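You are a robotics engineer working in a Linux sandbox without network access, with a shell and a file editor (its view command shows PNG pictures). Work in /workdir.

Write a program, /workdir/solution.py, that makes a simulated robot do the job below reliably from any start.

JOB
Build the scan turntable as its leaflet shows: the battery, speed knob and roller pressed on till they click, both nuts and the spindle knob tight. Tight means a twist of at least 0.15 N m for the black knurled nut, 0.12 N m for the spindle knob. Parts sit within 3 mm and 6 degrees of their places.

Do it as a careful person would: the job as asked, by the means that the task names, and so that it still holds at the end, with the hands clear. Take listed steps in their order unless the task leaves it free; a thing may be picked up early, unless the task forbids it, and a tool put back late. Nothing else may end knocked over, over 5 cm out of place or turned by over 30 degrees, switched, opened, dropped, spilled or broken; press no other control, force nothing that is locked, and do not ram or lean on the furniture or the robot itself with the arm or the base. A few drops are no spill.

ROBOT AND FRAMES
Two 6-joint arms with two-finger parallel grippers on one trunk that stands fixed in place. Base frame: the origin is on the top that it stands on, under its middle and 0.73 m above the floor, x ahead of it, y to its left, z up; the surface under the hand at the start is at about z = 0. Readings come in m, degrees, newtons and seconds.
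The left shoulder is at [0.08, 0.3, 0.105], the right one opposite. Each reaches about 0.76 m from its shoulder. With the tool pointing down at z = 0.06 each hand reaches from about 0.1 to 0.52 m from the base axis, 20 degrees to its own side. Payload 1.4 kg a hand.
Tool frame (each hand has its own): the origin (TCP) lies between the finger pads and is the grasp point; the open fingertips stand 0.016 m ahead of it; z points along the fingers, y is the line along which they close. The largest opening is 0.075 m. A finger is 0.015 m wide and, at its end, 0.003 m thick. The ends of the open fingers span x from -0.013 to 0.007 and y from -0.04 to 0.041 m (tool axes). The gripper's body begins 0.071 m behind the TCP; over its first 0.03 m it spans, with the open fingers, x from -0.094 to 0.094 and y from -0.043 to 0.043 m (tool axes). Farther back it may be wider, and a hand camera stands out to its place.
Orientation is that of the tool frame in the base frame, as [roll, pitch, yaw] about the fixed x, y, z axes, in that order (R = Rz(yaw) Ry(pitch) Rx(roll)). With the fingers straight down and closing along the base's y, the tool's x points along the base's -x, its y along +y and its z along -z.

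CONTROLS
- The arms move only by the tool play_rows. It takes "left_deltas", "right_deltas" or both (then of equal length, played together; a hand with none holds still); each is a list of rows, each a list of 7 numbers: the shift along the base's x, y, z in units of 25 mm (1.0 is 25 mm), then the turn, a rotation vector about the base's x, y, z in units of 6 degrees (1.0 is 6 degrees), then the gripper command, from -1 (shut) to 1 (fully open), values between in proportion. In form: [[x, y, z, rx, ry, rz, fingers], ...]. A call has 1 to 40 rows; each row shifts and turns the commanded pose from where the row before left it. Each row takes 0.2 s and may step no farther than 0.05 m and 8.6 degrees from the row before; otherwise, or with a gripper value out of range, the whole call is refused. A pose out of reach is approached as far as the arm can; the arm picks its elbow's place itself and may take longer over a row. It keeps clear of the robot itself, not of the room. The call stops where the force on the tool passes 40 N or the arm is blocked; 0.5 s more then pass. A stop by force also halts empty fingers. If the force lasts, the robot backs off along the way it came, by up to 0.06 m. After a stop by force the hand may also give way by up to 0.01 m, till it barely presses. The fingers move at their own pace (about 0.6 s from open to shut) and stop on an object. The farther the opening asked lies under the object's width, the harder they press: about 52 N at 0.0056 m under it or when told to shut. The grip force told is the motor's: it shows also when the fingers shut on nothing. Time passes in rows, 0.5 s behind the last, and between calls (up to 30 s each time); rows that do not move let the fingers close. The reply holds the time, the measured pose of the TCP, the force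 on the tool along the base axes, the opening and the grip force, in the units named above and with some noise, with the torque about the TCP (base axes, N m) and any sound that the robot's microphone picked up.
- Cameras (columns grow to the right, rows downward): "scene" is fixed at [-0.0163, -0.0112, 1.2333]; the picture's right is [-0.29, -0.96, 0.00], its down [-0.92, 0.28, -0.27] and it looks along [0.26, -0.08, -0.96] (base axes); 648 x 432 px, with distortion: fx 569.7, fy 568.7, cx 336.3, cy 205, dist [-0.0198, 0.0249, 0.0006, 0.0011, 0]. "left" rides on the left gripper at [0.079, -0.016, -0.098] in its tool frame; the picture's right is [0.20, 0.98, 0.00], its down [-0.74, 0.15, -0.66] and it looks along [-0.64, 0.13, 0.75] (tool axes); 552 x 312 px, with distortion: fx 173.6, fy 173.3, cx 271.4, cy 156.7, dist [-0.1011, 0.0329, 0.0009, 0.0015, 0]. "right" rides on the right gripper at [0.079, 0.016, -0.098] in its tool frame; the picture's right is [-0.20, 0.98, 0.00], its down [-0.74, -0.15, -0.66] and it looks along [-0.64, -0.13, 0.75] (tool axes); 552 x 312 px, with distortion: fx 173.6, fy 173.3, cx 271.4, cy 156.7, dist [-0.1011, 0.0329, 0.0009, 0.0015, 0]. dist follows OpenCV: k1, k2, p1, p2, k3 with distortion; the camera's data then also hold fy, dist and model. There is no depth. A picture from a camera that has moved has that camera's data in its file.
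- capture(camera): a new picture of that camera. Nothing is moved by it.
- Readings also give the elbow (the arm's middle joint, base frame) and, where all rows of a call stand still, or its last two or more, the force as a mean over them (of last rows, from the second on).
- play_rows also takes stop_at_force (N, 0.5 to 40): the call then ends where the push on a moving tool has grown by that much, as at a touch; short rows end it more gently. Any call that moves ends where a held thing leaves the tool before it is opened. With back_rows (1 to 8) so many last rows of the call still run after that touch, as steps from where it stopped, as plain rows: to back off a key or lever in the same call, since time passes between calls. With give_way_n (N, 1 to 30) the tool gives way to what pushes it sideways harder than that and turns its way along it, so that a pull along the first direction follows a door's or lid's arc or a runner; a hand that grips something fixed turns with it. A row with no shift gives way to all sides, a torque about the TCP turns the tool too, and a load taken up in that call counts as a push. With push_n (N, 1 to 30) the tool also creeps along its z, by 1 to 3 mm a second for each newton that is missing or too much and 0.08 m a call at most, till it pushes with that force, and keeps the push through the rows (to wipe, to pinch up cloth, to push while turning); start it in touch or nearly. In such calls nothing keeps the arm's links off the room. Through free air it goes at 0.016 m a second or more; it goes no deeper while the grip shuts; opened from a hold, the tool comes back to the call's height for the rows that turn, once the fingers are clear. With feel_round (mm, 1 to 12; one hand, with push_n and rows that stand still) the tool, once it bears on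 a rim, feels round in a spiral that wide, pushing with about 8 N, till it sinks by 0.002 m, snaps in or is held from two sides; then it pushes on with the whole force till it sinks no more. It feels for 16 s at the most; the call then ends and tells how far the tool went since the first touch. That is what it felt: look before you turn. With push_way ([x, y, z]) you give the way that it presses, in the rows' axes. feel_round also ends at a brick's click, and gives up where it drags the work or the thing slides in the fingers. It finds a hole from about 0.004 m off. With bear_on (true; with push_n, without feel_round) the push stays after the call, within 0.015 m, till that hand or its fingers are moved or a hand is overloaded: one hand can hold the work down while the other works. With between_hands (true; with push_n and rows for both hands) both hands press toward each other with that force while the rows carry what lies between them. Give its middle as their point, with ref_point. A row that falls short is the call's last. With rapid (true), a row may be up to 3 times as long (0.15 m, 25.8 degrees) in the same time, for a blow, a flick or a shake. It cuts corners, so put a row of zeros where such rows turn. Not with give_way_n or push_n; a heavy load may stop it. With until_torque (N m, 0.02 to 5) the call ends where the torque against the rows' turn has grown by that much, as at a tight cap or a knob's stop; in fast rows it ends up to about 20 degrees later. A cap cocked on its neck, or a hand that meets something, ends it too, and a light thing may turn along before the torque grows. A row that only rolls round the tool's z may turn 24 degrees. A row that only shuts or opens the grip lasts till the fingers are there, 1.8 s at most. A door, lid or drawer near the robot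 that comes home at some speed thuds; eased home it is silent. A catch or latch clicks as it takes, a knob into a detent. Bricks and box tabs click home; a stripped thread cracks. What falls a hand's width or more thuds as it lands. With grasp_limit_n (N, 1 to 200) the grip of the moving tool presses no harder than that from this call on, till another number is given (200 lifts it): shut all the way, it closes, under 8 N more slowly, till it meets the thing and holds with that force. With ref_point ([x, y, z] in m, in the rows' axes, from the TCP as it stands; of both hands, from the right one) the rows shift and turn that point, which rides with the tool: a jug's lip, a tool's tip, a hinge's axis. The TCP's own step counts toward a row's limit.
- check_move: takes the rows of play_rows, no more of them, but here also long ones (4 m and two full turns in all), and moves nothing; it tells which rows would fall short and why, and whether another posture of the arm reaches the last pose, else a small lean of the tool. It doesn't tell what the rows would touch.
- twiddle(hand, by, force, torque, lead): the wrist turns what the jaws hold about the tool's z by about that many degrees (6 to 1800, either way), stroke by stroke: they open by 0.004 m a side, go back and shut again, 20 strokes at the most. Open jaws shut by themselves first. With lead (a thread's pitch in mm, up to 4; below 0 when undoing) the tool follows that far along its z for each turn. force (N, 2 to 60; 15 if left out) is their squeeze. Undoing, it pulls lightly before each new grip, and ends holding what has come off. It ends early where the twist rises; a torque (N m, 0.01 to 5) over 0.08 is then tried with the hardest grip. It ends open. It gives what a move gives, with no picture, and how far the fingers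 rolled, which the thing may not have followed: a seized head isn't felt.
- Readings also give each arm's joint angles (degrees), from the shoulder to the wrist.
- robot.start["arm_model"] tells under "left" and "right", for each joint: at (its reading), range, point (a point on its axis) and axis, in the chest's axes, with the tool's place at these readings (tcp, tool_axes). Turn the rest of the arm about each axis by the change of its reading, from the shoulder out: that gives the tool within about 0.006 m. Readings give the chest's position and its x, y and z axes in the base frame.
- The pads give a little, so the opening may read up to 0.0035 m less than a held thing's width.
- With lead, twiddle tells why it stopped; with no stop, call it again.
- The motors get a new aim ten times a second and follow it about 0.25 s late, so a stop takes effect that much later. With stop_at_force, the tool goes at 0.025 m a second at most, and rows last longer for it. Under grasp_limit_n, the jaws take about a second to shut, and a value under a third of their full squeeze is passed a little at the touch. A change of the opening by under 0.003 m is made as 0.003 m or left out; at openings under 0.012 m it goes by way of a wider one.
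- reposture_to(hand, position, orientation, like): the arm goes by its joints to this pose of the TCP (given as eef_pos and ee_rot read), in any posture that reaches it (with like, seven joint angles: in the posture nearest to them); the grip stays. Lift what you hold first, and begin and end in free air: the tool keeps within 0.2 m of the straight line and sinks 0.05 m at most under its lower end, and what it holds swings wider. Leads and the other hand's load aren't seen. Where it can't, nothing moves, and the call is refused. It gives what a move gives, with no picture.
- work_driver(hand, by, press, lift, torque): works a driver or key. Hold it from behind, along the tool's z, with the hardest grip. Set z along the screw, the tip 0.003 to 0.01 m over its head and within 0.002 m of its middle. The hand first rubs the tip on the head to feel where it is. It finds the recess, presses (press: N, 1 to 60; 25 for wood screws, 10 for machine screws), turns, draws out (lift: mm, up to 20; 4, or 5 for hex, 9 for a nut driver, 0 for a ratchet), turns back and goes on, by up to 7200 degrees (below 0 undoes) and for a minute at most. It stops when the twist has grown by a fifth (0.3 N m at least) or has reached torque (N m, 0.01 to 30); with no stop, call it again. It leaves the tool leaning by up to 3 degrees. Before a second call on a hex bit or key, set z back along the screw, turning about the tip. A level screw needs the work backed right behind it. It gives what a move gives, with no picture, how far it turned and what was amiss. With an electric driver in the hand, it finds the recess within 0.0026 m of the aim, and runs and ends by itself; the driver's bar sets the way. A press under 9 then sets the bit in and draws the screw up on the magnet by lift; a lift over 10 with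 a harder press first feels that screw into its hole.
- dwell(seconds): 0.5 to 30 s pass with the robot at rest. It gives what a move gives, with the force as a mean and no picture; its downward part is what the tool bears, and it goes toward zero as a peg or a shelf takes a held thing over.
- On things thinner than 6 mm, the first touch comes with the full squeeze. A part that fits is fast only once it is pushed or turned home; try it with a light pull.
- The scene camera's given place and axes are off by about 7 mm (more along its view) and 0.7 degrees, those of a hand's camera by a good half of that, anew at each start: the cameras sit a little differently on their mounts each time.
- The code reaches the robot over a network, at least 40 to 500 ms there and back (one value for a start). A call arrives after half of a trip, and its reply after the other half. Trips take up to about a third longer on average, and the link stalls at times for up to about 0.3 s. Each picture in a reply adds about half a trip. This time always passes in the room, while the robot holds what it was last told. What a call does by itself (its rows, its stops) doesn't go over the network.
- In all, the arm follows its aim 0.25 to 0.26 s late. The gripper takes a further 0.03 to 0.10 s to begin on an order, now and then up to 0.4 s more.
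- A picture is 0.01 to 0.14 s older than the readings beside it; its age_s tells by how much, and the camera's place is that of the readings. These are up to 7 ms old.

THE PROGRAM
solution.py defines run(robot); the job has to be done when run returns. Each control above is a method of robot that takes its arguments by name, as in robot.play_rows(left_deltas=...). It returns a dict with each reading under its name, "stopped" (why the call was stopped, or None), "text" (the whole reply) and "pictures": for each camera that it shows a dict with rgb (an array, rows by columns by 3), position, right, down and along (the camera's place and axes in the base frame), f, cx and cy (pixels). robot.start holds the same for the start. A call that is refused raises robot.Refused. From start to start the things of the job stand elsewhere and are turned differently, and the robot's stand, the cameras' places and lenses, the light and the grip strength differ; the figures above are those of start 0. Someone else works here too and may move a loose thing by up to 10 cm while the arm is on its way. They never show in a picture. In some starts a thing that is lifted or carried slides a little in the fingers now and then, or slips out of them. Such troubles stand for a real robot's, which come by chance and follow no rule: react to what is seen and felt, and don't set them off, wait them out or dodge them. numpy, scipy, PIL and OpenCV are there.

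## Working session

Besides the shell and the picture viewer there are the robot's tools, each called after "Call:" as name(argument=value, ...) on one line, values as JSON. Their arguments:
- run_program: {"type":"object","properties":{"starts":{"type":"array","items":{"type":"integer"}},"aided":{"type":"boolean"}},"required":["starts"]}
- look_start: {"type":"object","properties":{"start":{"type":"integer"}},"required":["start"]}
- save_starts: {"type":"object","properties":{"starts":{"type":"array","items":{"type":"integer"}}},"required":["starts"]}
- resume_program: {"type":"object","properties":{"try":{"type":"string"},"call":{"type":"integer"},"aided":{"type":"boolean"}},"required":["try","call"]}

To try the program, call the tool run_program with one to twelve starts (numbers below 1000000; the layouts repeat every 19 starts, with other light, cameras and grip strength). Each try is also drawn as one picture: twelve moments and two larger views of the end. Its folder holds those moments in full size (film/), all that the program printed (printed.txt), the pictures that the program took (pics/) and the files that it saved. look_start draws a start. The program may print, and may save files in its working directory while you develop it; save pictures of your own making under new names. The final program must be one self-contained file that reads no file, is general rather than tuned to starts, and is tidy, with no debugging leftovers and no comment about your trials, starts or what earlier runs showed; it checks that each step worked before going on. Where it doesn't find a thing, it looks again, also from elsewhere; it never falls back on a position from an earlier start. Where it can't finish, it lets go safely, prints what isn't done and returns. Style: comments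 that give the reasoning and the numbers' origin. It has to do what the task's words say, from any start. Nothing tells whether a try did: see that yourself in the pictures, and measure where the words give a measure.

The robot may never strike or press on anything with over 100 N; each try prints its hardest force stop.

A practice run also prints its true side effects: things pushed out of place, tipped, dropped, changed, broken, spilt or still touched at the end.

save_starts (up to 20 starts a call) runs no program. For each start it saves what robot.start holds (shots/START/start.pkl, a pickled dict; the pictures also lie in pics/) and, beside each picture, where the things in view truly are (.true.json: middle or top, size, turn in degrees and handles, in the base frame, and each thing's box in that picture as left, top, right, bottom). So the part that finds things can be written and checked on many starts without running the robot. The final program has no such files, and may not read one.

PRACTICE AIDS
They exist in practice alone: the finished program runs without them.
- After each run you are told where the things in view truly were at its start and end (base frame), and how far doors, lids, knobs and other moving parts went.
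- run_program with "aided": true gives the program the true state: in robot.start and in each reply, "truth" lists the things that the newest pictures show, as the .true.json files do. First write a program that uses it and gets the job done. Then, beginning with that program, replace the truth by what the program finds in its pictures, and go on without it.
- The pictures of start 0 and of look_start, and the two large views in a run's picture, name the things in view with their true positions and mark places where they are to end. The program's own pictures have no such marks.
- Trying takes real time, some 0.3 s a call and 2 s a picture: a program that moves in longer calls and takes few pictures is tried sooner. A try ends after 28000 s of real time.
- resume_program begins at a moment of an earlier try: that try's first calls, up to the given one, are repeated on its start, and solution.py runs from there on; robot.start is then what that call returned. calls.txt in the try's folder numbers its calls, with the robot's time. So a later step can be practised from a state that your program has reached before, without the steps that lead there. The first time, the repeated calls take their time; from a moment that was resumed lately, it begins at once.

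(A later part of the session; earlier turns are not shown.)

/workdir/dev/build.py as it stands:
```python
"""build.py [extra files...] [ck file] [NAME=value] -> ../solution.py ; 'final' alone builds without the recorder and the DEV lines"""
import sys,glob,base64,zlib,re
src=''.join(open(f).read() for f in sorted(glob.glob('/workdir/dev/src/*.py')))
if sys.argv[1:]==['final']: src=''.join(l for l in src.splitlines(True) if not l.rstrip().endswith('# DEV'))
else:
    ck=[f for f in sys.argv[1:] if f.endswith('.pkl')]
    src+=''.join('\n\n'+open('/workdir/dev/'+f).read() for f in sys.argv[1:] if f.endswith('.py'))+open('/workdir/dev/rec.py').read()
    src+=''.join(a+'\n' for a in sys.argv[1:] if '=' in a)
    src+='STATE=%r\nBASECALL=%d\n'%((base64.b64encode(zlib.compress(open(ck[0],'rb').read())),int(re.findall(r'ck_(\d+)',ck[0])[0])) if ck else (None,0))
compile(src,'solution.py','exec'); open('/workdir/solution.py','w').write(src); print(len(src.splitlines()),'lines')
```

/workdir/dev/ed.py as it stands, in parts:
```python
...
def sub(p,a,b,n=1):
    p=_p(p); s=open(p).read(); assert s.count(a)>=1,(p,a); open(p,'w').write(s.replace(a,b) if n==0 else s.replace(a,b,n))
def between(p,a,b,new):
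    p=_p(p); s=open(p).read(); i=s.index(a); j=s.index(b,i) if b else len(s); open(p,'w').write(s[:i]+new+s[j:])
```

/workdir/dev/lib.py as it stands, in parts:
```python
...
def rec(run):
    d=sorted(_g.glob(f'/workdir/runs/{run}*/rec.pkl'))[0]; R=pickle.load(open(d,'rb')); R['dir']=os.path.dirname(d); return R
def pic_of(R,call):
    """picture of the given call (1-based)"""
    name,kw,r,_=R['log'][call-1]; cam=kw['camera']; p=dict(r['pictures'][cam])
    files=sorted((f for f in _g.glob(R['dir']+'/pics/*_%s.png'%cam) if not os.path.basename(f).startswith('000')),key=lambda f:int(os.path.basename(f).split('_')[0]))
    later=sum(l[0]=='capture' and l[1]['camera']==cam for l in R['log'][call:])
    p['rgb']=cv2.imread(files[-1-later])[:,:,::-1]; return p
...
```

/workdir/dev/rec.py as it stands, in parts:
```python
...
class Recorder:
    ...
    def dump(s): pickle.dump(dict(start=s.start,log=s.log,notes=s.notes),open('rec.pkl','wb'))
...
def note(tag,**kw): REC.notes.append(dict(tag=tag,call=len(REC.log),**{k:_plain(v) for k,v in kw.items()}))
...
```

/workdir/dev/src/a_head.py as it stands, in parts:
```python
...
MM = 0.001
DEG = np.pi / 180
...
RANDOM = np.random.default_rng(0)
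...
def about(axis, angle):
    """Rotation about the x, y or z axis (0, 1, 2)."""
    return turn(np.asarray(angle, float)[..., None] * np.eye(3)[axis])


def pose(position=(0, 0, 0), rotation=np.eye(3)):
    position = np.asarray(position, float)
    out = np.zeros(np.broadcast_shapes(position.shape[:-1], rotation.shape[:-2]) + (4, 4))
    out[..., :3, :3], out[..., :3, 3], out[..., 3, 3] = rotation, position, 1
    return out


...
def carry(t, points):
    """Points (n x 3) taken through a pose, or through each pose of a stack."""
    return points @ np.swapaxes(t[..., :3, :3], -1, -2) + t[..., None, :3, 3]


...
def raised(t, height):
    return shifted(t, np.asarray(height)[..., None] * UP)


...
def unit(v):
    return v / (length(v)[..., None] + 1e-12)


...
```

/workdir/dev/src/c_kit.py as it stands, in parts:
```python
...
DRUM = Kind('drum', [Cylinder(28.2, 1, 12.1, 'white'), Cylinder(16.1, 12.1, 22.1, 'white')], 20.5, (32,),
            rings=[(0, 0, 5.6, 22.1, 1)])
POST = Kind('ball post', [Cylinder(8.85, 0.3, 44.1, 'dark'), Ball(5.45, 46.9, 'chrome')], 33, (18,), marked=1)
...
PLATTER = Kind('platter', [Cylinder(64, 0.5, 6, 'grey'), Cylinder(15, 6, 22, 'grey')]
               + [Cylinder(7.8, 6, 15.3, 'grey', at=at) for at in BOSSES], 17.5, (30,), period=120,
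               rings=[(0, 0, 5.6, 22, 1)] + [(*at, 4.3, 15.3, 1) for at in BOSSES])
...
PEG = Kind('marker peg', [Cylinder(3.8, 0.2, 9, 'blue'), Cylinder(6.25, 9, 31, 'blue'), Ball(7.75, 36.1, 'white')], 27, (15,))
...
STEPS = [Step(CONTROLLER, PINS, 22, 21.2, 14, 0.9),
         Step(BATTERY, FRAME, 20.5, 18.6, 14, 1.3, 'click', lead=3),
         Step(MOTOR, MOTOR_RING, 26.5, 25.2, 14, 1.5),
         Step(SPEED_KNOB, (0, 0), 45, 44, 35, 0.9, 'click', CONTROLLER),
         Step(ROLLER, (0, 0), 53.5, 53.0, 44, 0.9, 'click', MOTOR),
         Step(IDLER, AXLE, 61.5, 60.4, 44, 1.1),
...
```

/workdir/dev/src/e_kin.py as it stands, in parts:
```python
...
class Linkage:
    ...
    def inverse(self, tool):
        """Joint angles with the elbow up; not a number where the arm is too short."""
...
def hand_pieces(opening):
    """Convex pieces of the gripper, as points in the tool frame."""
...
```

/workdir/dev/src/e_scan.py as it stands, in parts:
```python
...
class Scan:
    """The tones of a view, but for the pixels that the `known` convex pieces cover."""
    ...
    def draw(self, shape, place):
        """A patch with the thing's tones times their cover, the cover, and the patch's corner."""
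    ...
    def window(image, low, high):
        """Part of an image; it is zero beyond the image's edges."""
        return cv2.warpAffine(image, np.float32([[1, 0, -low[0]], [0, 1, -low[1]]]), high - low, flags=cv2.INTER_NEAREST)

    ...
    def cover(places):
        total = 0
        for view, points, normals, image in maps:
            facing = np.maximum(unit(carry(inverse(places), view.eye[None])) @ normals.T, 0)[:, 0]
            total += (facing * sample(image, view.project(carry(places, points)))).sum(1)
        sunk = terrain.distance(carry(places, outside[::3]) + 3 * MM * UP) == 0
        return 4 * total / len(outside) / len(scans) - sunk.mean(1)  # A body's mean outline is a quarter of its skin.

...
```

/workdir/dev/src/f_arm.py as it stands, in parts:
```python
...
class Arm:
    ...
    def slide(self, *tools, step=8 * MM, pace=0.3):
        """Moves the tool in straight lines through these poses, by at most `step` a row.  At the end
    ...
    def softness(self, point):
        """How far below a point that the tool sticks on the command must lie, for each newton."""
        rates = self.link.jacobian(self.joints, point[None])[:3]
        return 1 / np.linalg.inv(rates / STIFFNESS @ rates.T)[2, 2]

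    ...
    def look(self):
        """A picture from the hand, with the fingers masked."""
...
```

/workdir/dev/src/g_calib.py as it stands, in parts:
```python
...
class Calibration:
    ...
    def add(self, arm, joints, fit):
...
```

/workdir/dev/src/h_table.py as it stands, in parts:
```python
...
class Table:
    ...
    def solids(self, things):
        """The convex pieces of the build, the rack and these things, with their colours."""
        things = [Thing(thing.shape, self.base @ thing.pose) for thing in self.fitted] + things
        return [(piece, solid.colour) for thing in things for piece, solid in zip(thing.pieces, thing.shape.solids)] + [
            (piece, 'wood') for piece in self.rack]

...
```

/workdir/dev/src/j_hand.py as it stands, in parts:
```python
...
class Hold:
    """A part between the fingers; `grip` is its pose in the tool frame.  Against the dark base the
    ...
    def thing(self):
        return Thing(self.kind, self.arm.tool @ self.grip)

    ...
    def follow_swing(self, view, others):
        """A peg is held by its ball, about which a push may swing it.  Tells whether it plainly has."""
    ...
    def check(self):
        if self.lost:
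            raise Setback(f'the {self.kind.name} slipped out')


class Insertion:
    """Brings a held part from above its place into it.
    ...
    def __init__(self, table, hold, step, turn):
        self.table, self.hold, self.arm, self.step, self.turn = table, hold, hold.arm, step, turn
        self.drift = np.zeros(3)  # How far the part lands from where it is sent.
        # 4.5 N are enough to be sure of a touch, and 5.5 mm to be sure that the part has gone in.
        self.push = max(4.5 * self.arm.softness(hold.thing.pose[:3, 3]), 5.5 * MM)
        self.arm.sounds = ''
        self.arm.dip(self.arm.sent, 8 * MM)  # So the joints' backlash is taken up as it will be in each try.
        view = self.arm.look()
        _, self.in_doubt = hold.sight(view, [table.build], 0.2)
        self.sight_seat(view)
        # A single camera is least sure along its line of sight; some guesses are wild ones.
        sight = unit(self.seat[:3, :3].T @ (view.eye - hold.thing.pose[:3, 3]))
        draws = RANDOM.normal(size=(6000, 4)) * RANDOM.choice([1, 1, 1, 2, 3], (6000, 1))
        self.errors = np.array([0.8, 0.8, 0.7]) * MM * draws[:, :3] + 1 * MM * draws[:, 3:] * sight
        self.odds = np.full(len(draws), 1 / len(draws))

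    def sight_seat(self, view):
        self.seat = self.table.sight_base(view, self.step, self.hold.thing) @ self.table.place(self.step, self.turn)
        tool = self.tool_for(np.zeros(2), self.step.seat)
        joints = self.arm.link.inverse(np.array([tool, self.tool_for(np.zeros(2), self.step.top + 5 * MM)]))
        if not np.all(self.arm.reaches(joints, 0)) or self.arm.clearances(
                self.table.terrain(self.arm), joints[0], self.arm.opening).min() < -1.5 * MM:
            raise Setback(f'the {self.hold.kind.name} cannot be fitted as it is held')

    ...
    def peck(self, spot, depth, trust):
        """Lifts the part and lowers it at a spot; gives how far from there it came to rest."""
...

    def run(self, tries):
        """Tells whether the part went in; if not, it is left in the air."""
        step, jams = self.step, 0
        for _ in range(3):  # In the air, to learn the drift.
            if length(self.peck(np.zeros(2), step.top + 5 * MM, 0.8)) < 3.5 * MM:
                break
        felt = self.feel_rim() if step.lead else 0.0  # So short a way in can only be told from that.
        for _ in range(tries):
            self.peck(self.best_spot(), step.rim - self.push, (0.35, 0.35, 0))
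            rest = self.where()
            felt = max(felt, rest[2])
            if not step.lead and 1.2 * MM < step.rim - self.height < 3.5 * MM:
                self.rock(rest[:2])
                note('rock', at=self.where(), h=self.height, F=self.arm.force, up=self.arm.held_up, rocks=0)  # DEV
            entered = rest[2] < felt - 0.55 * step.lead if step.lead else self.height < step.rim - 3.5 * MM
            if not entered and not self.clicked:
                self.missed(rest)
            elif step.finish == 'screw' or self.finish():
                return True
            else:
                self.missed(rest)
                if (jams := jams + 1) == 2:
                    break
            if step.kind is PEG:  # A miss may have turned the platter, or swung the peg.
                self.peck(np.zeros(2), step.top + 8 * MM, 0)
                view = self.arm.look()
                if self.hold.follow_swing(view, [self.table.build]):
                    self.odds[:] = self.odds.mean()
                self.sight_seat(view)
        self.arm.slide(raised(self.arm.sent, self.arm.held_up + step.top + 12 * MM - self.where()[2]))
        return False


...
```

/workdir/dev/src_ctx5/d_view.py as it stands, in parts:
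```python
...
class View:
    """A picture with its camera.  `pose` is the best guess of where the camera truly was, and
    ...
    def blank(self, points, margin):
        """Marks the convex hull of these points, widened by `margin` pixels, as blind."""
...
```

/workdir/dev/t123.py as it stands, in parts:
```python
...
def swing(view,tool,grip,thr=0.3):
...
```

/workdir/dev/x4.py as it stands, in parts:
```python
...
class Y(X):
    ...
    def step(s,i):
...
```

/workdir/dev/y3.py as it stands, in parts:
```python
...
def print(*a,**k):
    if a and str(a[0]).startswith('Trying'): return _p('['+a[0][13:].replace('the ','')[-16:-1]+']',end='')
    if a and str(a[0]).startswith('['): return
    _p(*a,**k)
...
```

```bash
cd /workdir/dev; cat > t124.py <<'EOF'
from t123 import *
rows=[]
for d in sorted(glob.glob('/workdir/runs/04[0-8]_start*')):
    run=os.path.basename(d)
    try: R=rec(run)
    except Exception as e: continue
    kind=None; k=0
    for n in R['notes']:
        if n['tag']=='move': kind=n['kind']; k=0
        if kind!='marker peg' or n['tag']!='held': continue
        k+=1
        if k==1: grip=inverse(n['tool'])@n['pose']
        if k>2: continue
        v=View(pic_of(R,n['call'])); v.pose=n['cam']
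        for p in hand_pieces(n['w']): v.blank(carry(n['tool'],p),3)
        a,s,s0=swing(v,n['tool'],grip)
        scan=Scan(v); tones,cover,low=scan.draw(PEG,n['tool']@grip); w=np.maximum(tones[...,2]-tones[...,1],0)
        win=lambda im: scan.window(im.astype(np.float32),low,low+cover.shape[::-1])
        vis=win(v.blind==0); b=win(scan.tones[...,2]-scan.tones[...,1]); core=(w>0.55)&(vis>0)
        view_angle=np.degrees(np.arccos(unit(v.eye-carry(n['tool']@grip,PEG.solids[-1].middle[None])[0])@(n['tool']@grip)[:3,2]))
        rows.append((run,n['call'],k,a,s,core.sum(),np.median(b[core]) if core.any() else np.nan,view_angle,np.degrees(np.arctan2(grip[0,2],-grip[2,2]))))
pickle.dump(rows,open('/tmp/rows.pkl','wb'))
for r in rows:
    if r[4]<12 or abs(r[3])>5: print('%s %d k%d a%+.0f s%.0f core %d blue %.2f view %.0f lean %.0f'%r)
A=np.array([r[2:] for r in rows],float); print(len(A)); 
for j,nm in((3,'core'),(4,'blue'),(5,'view'),(6,'lean')): print(nm,np.round(np.nanpercentile(A[:,j],[0,1,5,25,50,75,95,100]),2))
EOF
time python t124.py
```

```text
040_start52 839 k2 a-3 s4 core 96 blue 0.41 view 30 lean 10
040_start52 990 k1 a-6 s0 core 0 blue nan view 7 lean 36
040_start52 993 k2 a-6 s0 core 0 blue nan view 7 lean 36
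040_start57 862 k1 a+1 s4 core 28 blue 0.63 view 18 lean 20
040_start57 868 k2 a-1 s2 core 28 blue 0.47 view 18 lean 20
040_start58 815 k1 a-6 s36 core 256 blue 0.61 view 52 lean -11
040_start58 847 k2 a-5 s2 core 107 blue 0.36 view 31 lean 10
040_start62 854 k2 a-2 s10 core 110 blue 0.46 view 30 lean 10
040_start66 922 k2 a-2 s9 core 118 blue 0.44 view 28 lean 10
040_start74 852 k2 a-2 s8 core 102 blue 0.47 view 30 lean 10
040_start74 881 k1 a+1 s7 core 47 blue 0.59 view 20 lean 20
040_start74 886 k2 a-2 s2 core 47 blue 0.42 view 20 lean 20
042_start110 1258 k1 a-1 s11 core 84 blue 0.63 view 28 lean 11
042_start110 1264 k2 a-4 s3 core 83 blue 0.40 view 28 lean 11
042_start111 855 k1 a+1 s4 core 24 blue 0.62 view 17 lean 20
042_start111 860 k2 a-19 s0 core 24 blue 0.29 view 17 lean 20
042_start16 863 k1 a+0 s8 core 40 blue 0.67 view 19 lean 20
042_start16 868 k2 a-1 s4 core 40 blue 0.49 view 19 lean 20
042_start209 845 k1 a+1 s6 core 34 blue 0.64 view 19 lean 20
042_start209 851 k2 a-1 s1 core 34 blue 0.41 view 19 lean 20
042_start64 852 k1 a+1 s6 core 38 blue 0.59 view 18 lean 20
042_start64 857 k2 a-21 s0 core 38 blue 0.25 view 18 lean 20
042_start65 832 k2 a-3 s4 core 106 blue 0.38 view 27 lean 11
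042_start68 886 k1 a+1 s7 core 39 blue 0.65 view 19 lean 20
042_start68 891 k2 a+0 s3 core 39 blue 0.45 view 19 lean 20
042_start68 911 k1 a-1 s7 core 41 blue 0.63 view 21 lean 20
042_start68 916 k2 a-3 s1 core 41 blue 0.38 view 21 lean 20
042_start68 982 k1 a+0 s7 core 41 blue 0.65 view 20 lean 20
042_start68 987 k2 a+2 s8 core 41 blue 0.57 view 20 lean 20
042_start69 918 k2 a-2 s8 core 103 blue 0.45 view 30 lean 10
046_start318 919 k2 a-2 s9 core 100 blue 0.45 view 30 lean 10
046_start318 1073 k1 a-4 s0 core 0 blue nan view 9 lean 36
046_start318 1075 k2 a-4 s0 core 0 blue nan view 9 lean 36
046_start328 989 k2 a-2 s8 core 99 blue 0.46 view 28 lean 10
046_start332 1059 k2 a-4 s4 core 119 blue 0.38 view 30 lean 10
046_start339 856 k1 a+0 s6 core 36 blue 0.64 view 20 lean 20
046_start339 861 k2 a-3 s1 core 36 blue 0.39 view 20 lean 20
046_start356 824 k1 a-8 s31 core 291 blue 0.65 view 58 lean -18
046_start356 864 k2 a-3 s4 core 101 blue 0.40 view 30 lean 10
046_start356 1007 k1 a-10 s0 core 0 blue nan view 8 lean 33
046_start356 1009 k2 a-10 s0 core 0 blue nan view 8 lean 33
046_start357 1056 k1 a-2 s8 core 87 blue 0.49 view 26 lean 10
047_start301 905 k1 a+0 s4 core 25 blue 0.57 view 18 lean 20
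047_start301 910 k2 a-2 s1 core 25 blue 0.37 view 18 lean 20
047_start332 921 k2 a-3 s6 core 109 blue 0.42 view 30 lean 10
047_start351 920 k1 a+0 s6 core 41 blue 0.55 view 19 lean 20
047_start351 927 k2 a-2 s2 core 41 blue 0.42 view 19 lean 20
047_start400 860 k2 a-3 s1 core 110 blue 0.35 view 29 lean 10
047_start404 854 k1 a-2 s10 core 94 blue 0.50 view 27 lean 10
047_start404 861 k2 a-3 s2 core 94 blue 0.36 view 27 lean 10
047_start406 862 k2 a-3 s4 core 94 blue 0.40 view 28 lean 10
047_start406 884 k1 a+1 s5 core 24 blue 0.69 view 18 lean 21
047_start406 889 k2 a-1 s3 core 24 blue 0.55 view 18 lean 21
047_start407 835 k2 a-3 s3 core 96 blue 0.37 view 27 lean 10
047_start408 901 k2 a-4 s2 core 97 blue 0.37 view 28 lean 10
048_start410 869 k1 a+0 s6 core 34 blue 0.61 view 17 lean 20
048_start410 874 k2 a+3 s8 core 34 blue 0.58 view 17 lean 20
048_start411 1009 k1 a+3 s0 core 0 blue nan view 11 lean 44
048_start411 1011 k2 a+3 s0 core 0 blue nan view 11 lean 44
048_start413 827 k2 a-1 s4 core 99 blue 0.40 view 30 lean 10
048_start413 958 k1 a-5 s0 core 0 blue nan view 7 lean 36
048_start413 960 k2 a-5 s0 core 0 blue nan view 7 lean 36
048_start415 874 k1 a+1 s6 core 31 blue 0.67 view 17 lean 20
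048_start415 879 k2 a-1 s2 core 31 blue 0.41 view 17 lean 20
048_start416 806 k2 a-1 s11 core 104 blue 0.49 view 30 lean 10
048_start416 835 k1 a-1 s12 core 96 blue 0.52 view 31 lean 10
048_start416 840 k2 a-4 s2 core 96 blue 0.37 view 31 lean 10
048_start416 866 k1 a+1 s9 core 43 blue 0.76 view 20 lean 20
048_start416 871 k2 a-1 s7 core 43 blue 0.54 view 20 lean 20
048_start418 833 k1 a+1 s5 core 24 blue 0.69 view 16 lean 20
048_start418 838 k2 a-1 s1 core 24 blue 0.37 view 16 lean 20
048_start419 811 k2 a-2 s9 core 116 blue 0.43 view 28 lean 10
048_start419 835 k1 a+0 s4 core 37 blue 0.54 view 18 lean 20
048_start419 840 k2 a-1 s3 core 37 blue 0.51 view 18 lean 20
362
core [  0.   0.  28. 100. 259. 307. 337. 459.]
blue [0.25 0.36 0.41 0.65 0.73 0.77 0.82 0.86]
view [  6.62   7.46  17.69  28.61  51.51  56.91  62.97 129.95]
lean [-91.87 -26.28 -23.04 -17.8  -12.01  10.13  20.37  43.69]
real	0m22.160s
user	0m21.719s
sys	0m0.404s
```

```bash
cd /workdir/dev; cat > /tmp/e5.py <<'EOF'
from ed import *
between('j_hand', "    def follow_swing(self, view, others):", "    def check(self):", '''    def swung(self, angles):
        """A peg's grip, once it has swung by these angles about its ball, by which it is held."""
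        ball = carry(self.grip, PEG.solids[-1].middle[None])[0]
        return pose(ball, about(1, angles)) @ pose(-ball) @ self.grip

    def swing(self, view):
        """The least such swing that explains where a picture shows the peg's blue; the ball may hide all of it.
        The stem's tone has 0.35 to 0.8 more blue than red, and no other near it more than 0.05."""
        scan, angles, scores = Scan(view), np.arange(-45, 46) * DEG, []
        blue = np.clip(scan.tones[..., 2] - scan.tones[..., 1] - 0.2, -0.2, 0.2) * (view.blind == 0)
        for grip in self.swung(angles):
            tones, cover, low = scan.draw(PEG, self.arm.tool @ grip)
            scores.append(np.sum(np.maximum(tones[..., 2] - tones[..., 1], 0) * scan.window(blue, low, low + cover.shape[::-1])))
        return angles[np.argmax(scores - 2 * np.abs(angles))]

''')
EOF
cat ed.py; cp -r src src_bak18; PYTHONPATH=. python /tmp/e5.py; sed -n 50,72p src/j_hand.py
cat > t125.py <<'EOF'
from lib import *
import glob,os,types
firsts=[];diffs=[]
for d in sorted(glob.glob('/workdir/runs/04[0-8]_start*')):
    run=os.path.basename(d)
    try: R=rec(run)
    except Exception as e: continue
    kind=None; line=''; grip=None; n_p=0; seen=set(); vals=[]
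    for n in R['notes']+[dict(tag='move',kind=None)]:
        if n['tag']=='move':
            if n_p>1: print(run,line)
            if len(vals)>=3: firsts.append(vals[2]); diffs.append(vals[2]-vals[1])
            kind=n['kind']; line=''; grip=None; n_p=0; vals=[]
        if kind!='marker peg': continue
        if n['tag']=='held' and grip is None: grip=inverse(n['tool'])@(n['pose'])
        if n['tag']=='peck' and n['depth']<0.0812: line+=' P%.0f'%(n['h']*1e3); n_p+=1; inside=n['h']<0.0777
        if n['tag']=='rock': line+=' R%.0f'%(n['h']*1e3); n_p+=1; inside=n['h']<0.0777
        if n['tag']=='peck' and n['depth']>0.0812: inside=False
        if n['tag']=='inspect': line+=' I%.0f'%(n['match']*100); grip=None
        if n['tag'] in('base','held') and grip is not None and n['call'] not in seen and 'cam' in n and not (n_p and inside):
            seen.add(n['call'])
            v=View(pic_of(R,n['call'])); v.pose=n['cam']
            for p in hand_pieces(n['w']): v.blank(carry(n['tool'],p),3)
            h=Hold.__new__(Hold); h.grip=grip; h.arm=types.SimpleNamespace(tool=n['tool'])
            a=np.degrees(h.swing(v)); line+=' %+.0f'%a
            if n_p==0: vals.append(a)
print(len(firsts),np.percentile(firsts,[0,1,5,25,50,75,95,99,100]),np.percentile(diffs,[0,1,5,25,50,75,95,99,100]))
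EOF
python t125.py
```

```text
import glob
def _p(p): return '/workdir/dev/'+(p if p.endswith('.py') else 'src/'+p+'.py')
def sub(p,a,b,n=1):
    p=_p(p); s=open(p).read(); assert s.count(a)>=1,(p,a); open(p,'w').write(s.replace(a,b) if n==0 else s.replace(a,b,n))
def between(p,a,b,new):
    p=_p(p); s=open(p).read(); i=s.index(a); j=s.index(b,i) if b else len(s); open(p,'w').write(s[:i]+new+s[j:])
            self.grip = inverse(self.arm.tool) @ fit.pose
        return fit.match > 0.3 or fit.count < 15

    def swung(self, angles):
        """A peg's grip, once it has swung by these angles about its ball, by which it is held."""
        ball = carry(self.grip, PEG.solids[-1].middle[None])[0]
        return pose(ball, about(1, angles)) @ pose(-ball) @ self.grip

    def swing(self, view):
        """The least such swing that explains where a picture shows the peg's blue; the ball may hide all of it.
        The stem's tone has 0.35 to 0.8 more blue than red, and no other near it more than 0.05."""
        scan, angles, scores = Scan(view), np.arange(-45, 46) * DEG, []
        blue = np.clip(scan.tones[..., 2] - scan.tones[..., 1] - 0.2, -0.2, 0.2) * (view.blind == 0)
        for grip in self.swung(angles):
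            tones, cover, low = scan.draw(PEG, self.arm.tool @ grip)
            scores.append(np.sum(np.maximum(tones[..., 2] - tones[..., 1], 0) * scan.window(blue, low, low + cover.shape[::-1])))
        return angles[np.argmax(scores - 2 * np.abs(angles))]

    def check(self):
        if self.lost:
            raise Setback(f'the {self.kind.name} slipped out')


040_start57  +2 +0 +2 P81 P81 P81 P81 P81 P72 P73 I82
040_start58  -4 -1 +0 P81 P72 I85
040_start58  +1 -1 -1 P81 P72 I88
040_start66  +1 -1 +1 P79 R78 P79 R79 P78 R71 I87
040_start74  +2 -1 -1 P80 R80 P80 P76 I70
040_start74  +2 +0 +0 P78 R72 I86
042_start16  +1 +0 +0 P79 R80 P80 P75 I90
042_start209  +2 -1 +3 P77 P73 I74 I91
042_start65  +1 -1 -1 P80 P81 P81 P81 P73 I62 I84
042_start65  +1 +0 +5 P80 R80 P73 I84
042_start68  +1 -1 -1 P79 R78 P80 P81 P81 P81 P81 P81 P81 +1 -2 -1 P78 R77 P80 P81 P81 P81 P81 P81 P81 P81 P81 P72
046_start332  +0 -1 +0 P71 +0 P81 +0 P72 P71 -4 P73
046_start332  +1 -1 +0 P72 +0 P73
046_start339  +1 -2 +0 P78 R70 I83
046_start356  -7 +1 +1 P82 +1 P78 R73 I88
046_start356  +1 -1 +0 P79 R79 +0 P71 I77
047_start400  -2 -1 -1 P81 +0 P81 +4 P81 +6 P81 +6 P81 +6 P80 +12 P81 +13 P80 R71 I32 I49
047_start403  +1 -4 +3 P81 -1 P72 I78
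047_start403  +0 -2 -2 P81 -2 P72 I88
047_start404  +0 -2 -1 P80 -1 P79 R73 I65 I93
047_start404  +2 +1 +2 P78 R79 +2 P80 R72 I85
048_start411  +0 +1 +4 P79 R79 -10 P79 R74 -20 P72 P78 R77 -24 P72 I53 I47 I43
048_start411  -1 -1 -1 P81 -1 P80 +5 P81 +13 P74 I86
048_start414  -1 +1 +0 P80 +0 P72 I94
048_start416  +1 +0 +1 P80 +1 P73 I83
048_start416  +1 -1 -1 P81 -1 P81 -1 P74 I82
048_start416  +2 +0 +0 P78 R78 +2 P77 I91
175 [-3. -3. -2. -1.  0.  1.  3.  4.  5.] [-3.   -2.26 -1.    0.    0.    1.    3.    5.    7.  ]
```

```bash
cd /workdir/dev; cat > /tmp/e6.py <<'EOF'
from ed import *
sub('j_hand', """        # 4.5 N are enough to be sure of a touch, and 5.5 mm to be sure that the part has gone in.
        self.push = max(4.5 * self.arm.softness(hold.thing.pose[:3, 3]), 5.5 * MM)
""", """        self.swings = step.kind is PEG  # It is held by its ball, and swings about that if pushed hard or rocked.
        # 4.5 N are enough to be sure of a touch, and 5.5 mm to be sure that the part has gone in.
        self.push = 7 * MM if self.swings else max(4.5 * self.arm.softness(hold.thing.pose[:3, 3]), 5.5 * MM)
""")
sub('j_hand', """        self.sight_seat(view)
        # A single camera""", """        self.first_swing = hold.swing(view) if self.swings else 0.0  # Only the picture's own error, as yet.
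        self.sight_seat(view)
        # A single camera""")
sub('j_hand', """            if not step.lead and 1.2 * MM < step.rim""", """            if not step.lead and not self.swings and 1.2 * MM < step.rim""")
between('j_hand', "            if step.kind is PEG:  # A miss may", "        self.arm.slide(raised(self.arm.sent, self.arm.held_up + step.top", """            if self.swings:
                self.look_again()
""")
sub('j_hand', """    def run(self, tries):
        \"\"\"Tells whether the part went in;""", """    def look_again(self):
        \"\"\"A peg's miss may have turned the platter, or swung the peg.  Such swings are told to 2 degrees.\"\"\"
        self.peck(np.zeros(2), self.step.top + 8 * MM, 0)
        view = self.arm.look()
        swing = self.hold.swing(view) - self.first_swing
        note('swing', swing=swing, first=self.first_swing)  # DEV
        if abs(swing) > 2.5 * DEG:
            self.hold.grip, self.odds[:] = self.hold.swung(swing), self.odds.mean()
        self.sight_seat(view)

    def run(self, tries):
        \"\"\"Tells whether the part went in;""")
sub('j_hand', '''"""A peg's grip, once it has swung by these angles about its ball, by which it is held."""''', '''"""A peg's grip, once it has swung by these angles about its ball."""''')
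EOF
PYTHONPATH=. python /tmp/e6.py; grep -n "STEPS" src/*.py; grep -n "swing" t100.py; cat > y9.py <<'EOF'
STEPS[:]=[s for s in STEPS if s.kind in (DRUM,POST,PLATTER,PEG)]
_best=Insertion.best_spot
def _spot(self):
    self.n=getattr(self,'n',0)+1; a=RANDOM.uniform(0,2*np.pi)
    return _best(self)+(self.step.kind is PEG and self.n<=2 and not getattr(self.hold,'tested',0))*RANDOM.uniform(1.8,4)*MM*np.array([np.cos(a),np.sin(a)])
Insertion.best_spot=_spot
_run=Insertion.run
def _r(self,tries):
    try: return _run(self,tries)
    finally: self.hold.tested=1
Insertion.run=_r
_sum=summary
def summary(step,N,calls,c):
    return _sum(step,N,calls,c)+''.join(' w%.0f'%np.degrees(n['swing']) for n in N if n['tag']=='swing')
EOF
python build.py y1.py y9.py TRIES=6; cat mock.py | head -70
```

```text
src/c_kit.py:100:STEPS = [Step(CONTROLLER, PINS, 22, 21.2, 14, 0.9),
src/c_kit.py:113:KINDS = list(dict.fromkeys(step.kind for step in STEPS))
src/h_table.py:97:        return sum(step.kind is kind for step in STEPS) - sum(thing.shape is kind for thing in self.fitted)
src/k_job.py:388:            for step in STEPS:
src/k_job.py:392:            print(f'Giving up: {setback}.  Not fitted:', ', '.join(step.kind.name for step in STEPS[self.done:]) + '.')
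2717 lines
"""kinematic stand-in with perfect sight, to catch crashes and planning gaps before a real run"""
import os; os.environ['OMP_NUM_THREADS']='1'; os.environ['OPENBLAS_NUM_THREADS']='1'
import sys,pickle,json,glob,numpy as np
sys.path.insert(0,'/workdir'); import importlib; S=importlib.import_module('solution')
class F:
    def __init__(s,view,shape,guess,doubt,*a,**k): s.pose,s.doubt,s.match,s.count=guess,doubt,.9,100
S.platter_fit=lambda v,s,g,o:F(v,s,g,None); S.Fit=S.search_fit=F; S.Calibration.learn=lambda s,v:True; S.checkpoint=lambda o:0
def _stock(s,view):
    s.overview=type('O',(),dict(is_bare=lambda *a:True))()
    if not hasattr(s,'once'): s.once=1; s.loose=[S.Sighting(S.TNAME[t['name']],S.standing(*t['centre'][:2],np.radians(t['yaw']))) for t in M.truth if t['name'] in S.TNAME]
def _exam(s,view,c):
    for t in s.loose: t.worth,t.doubt=1.5,np.eye(6)
S.Table.leads=lambda *a:[]; S.Table.blind_spots=lambda s:[]; S.Table.take_stock=_stock; S.Table.examine=_exam; S.find_base=lambda *a:[S.standing(*b['centre'][:2],np.radians(b['yaw'])) for b in M.truth if 'base' in b['name']][0]
S.Table.chart=lambda s,v:setattr(s,'fixtures',S.MAST.pieces+S.find_leaflets(v,s.base))
G=dict(w=0,ins=None,turn=0)
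def wrap(cls,name,before):
    f=getattr(cls,name)
    def g(s,*a,**k): before(s,*a); return f(s,*a,**k)
    setattr(cls,name,g)
def on_pick(s,move):
    G.update(w=move.width-.002,ins=None,turn=0); M.truth[:]=[t for t in M.truth if np.hypot(*(np.array(t['centre'][:2])-move.part.pose[:2,3]))>.01]
wrap(S.Job,'pick',on_pick); wrap(S.Insertion,'run',lambda s,*a:G.update(ins=s,n=0)); wrap(S.Insertion,'peck',lambda s,*a:G.update(n=G['n']+1)); wrap(S.Job,'let_go',lambda s:G.update(ins=None)); wrap(S.Job,'tighten',lambda s:G.update(ins=None))
class Mock:
    Refused=ValueError
    def __init__(s,st):
        s.start=pickle.load(open(f'/workdir/shots/{st}/start.pkl','rb')); s.truth=[]
        for f in sorted(glob.glob(f'/workdir/shots/{st}/pics/*.true.json'))[::-1]: s.truth+=[t for t in json.load(open(f))['things'] if not any(t['centre']==u['centre'] for u in s.truth)]
        b=[t for t in s.truth if 'base' in t['name']][0]; s.r=dict(s.start); s.start['truth']=[]
        for n,k in S.TNAME.items():   # the lists are cut at 16: put what is missing on free spots
            for _ in range(sum(st.kind is k for st in S.STEPS)-sum(t['name']==n for t in s.truth)):
                p=max(([x,y] for x in np.arange(.15,.45,.03) for y in np.arange(-.5,.2,.03)),key=lambda p:min(np.hypot(p[0]-t['centre'][0],p[1]-t['centre'][1])-max(t['size'][:2])*.6 for t in s.truth))
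                s.truth.append(dict(name=n,centre=p+[0],yaw=0,tilt=0,foot_top_z=[0,.02],size=[.02]*3))
        s.k={d:S.Arm(s,d) for d in('left','right')}; s.T={d:a.tool for d,a in s.k.items()}
    def play_rows(s,**kw):
        s.r['heard']=None; s.r['stopped']=None
        for d in s.T:
            if d+'_deltas' not in kw: continue
            for row in kw[d+'_deltas']:
                st=np.array(row[:6])*np.repeat([.025,6*S.DEG],3); assert S.length(st[:3])<=.05 and S.length(st[3:])<=8.6*S.DEG,row
                s.T[d]=S.nudged(s.T[d],st); s.r[d+'_opening']=max(G['w'],(row[6]+1)/2*.075)
                if row[6]==-1 and 'until_torque' in kw:
                    G['turn']-=st[5]
                    if G['turn']>38: s.r['stopped']='torque grew'; break
            T=s.T[d]; I=G['ins']; f=0
            if I:
                floor=I.step.rim if G['n']<3 else I.step.rim-.003 if I.step.finish=='screw' and not G['turn'] else I.step.seat
                pen=max(0,floor-(T@I.hold.grip)[2,3]); T=S.raised(T,pen); f=pen*600
                if f>16: s.r['heard']='snap'
            s.r[d+'_wrist_force']=[0,0,f]; s.r[d+'_ft_torque']=[0,0,.05+.5*(G['turn']>38 and 'until_torque' not in kw)]
            if s.r['stopped']: s.T[d]=T
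            s.r[d+'_eef_pos']=T[:3,3]; s.r[d+'_ee_rot']=S.Rotation.from_matrix(T[:3,:3]).as_euler('xyz',degrees=True); s.r[d+'_joint angles']=np.insert(np.degrees(s.k[d].motors.inverse(T)),2,0); s.__dict__.setdefault('M',{})[d]=T
        return dict(s.r,pictures={})
    def check_move(s,**k): return dict(text='')
    def capture(s,camera):
        p=dict(s.start['pictures'][camera])
        if camera!='scene':
            C=s.M[camera]@s.k[camera].told_mount; p.update(position=C[:3,3],right=C[:3,0],down=C[:3,1],along=C[:3,2])
        return dict(pictures={camera:p},truth=s.truth)
if __name__=='__main__':
    os.chdir('/tmp'); S.SLACK=S.SLACK*0
    for st in sys.argv[1:]: print('== start',st); M=Mock(int(st)); S.run(M)
```

```bash
cd /workdir/dev; python mock.py 3 2>&1 | tail -c 800
```

```text
== start 3
54 drum r p0; dir/solution.py", line 2507, in fit | self.insert(step, turn) | File "/workdir/solution.py", line 2475, in insert | if (attempt or not insertion.in_doubt) and insertion.run(tries): | File "/workdir/dev/mock.py", line 18, in g | def g(s,*a,**k): before(s,*a); return f(s,*a,**k) | File "/workdir/solution.py", line 2666, in _r | try: return _run(self,tries) | TypeError: run() takes 1 positional argument but 2 were given
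wall 3 calls 74 sim 0
```

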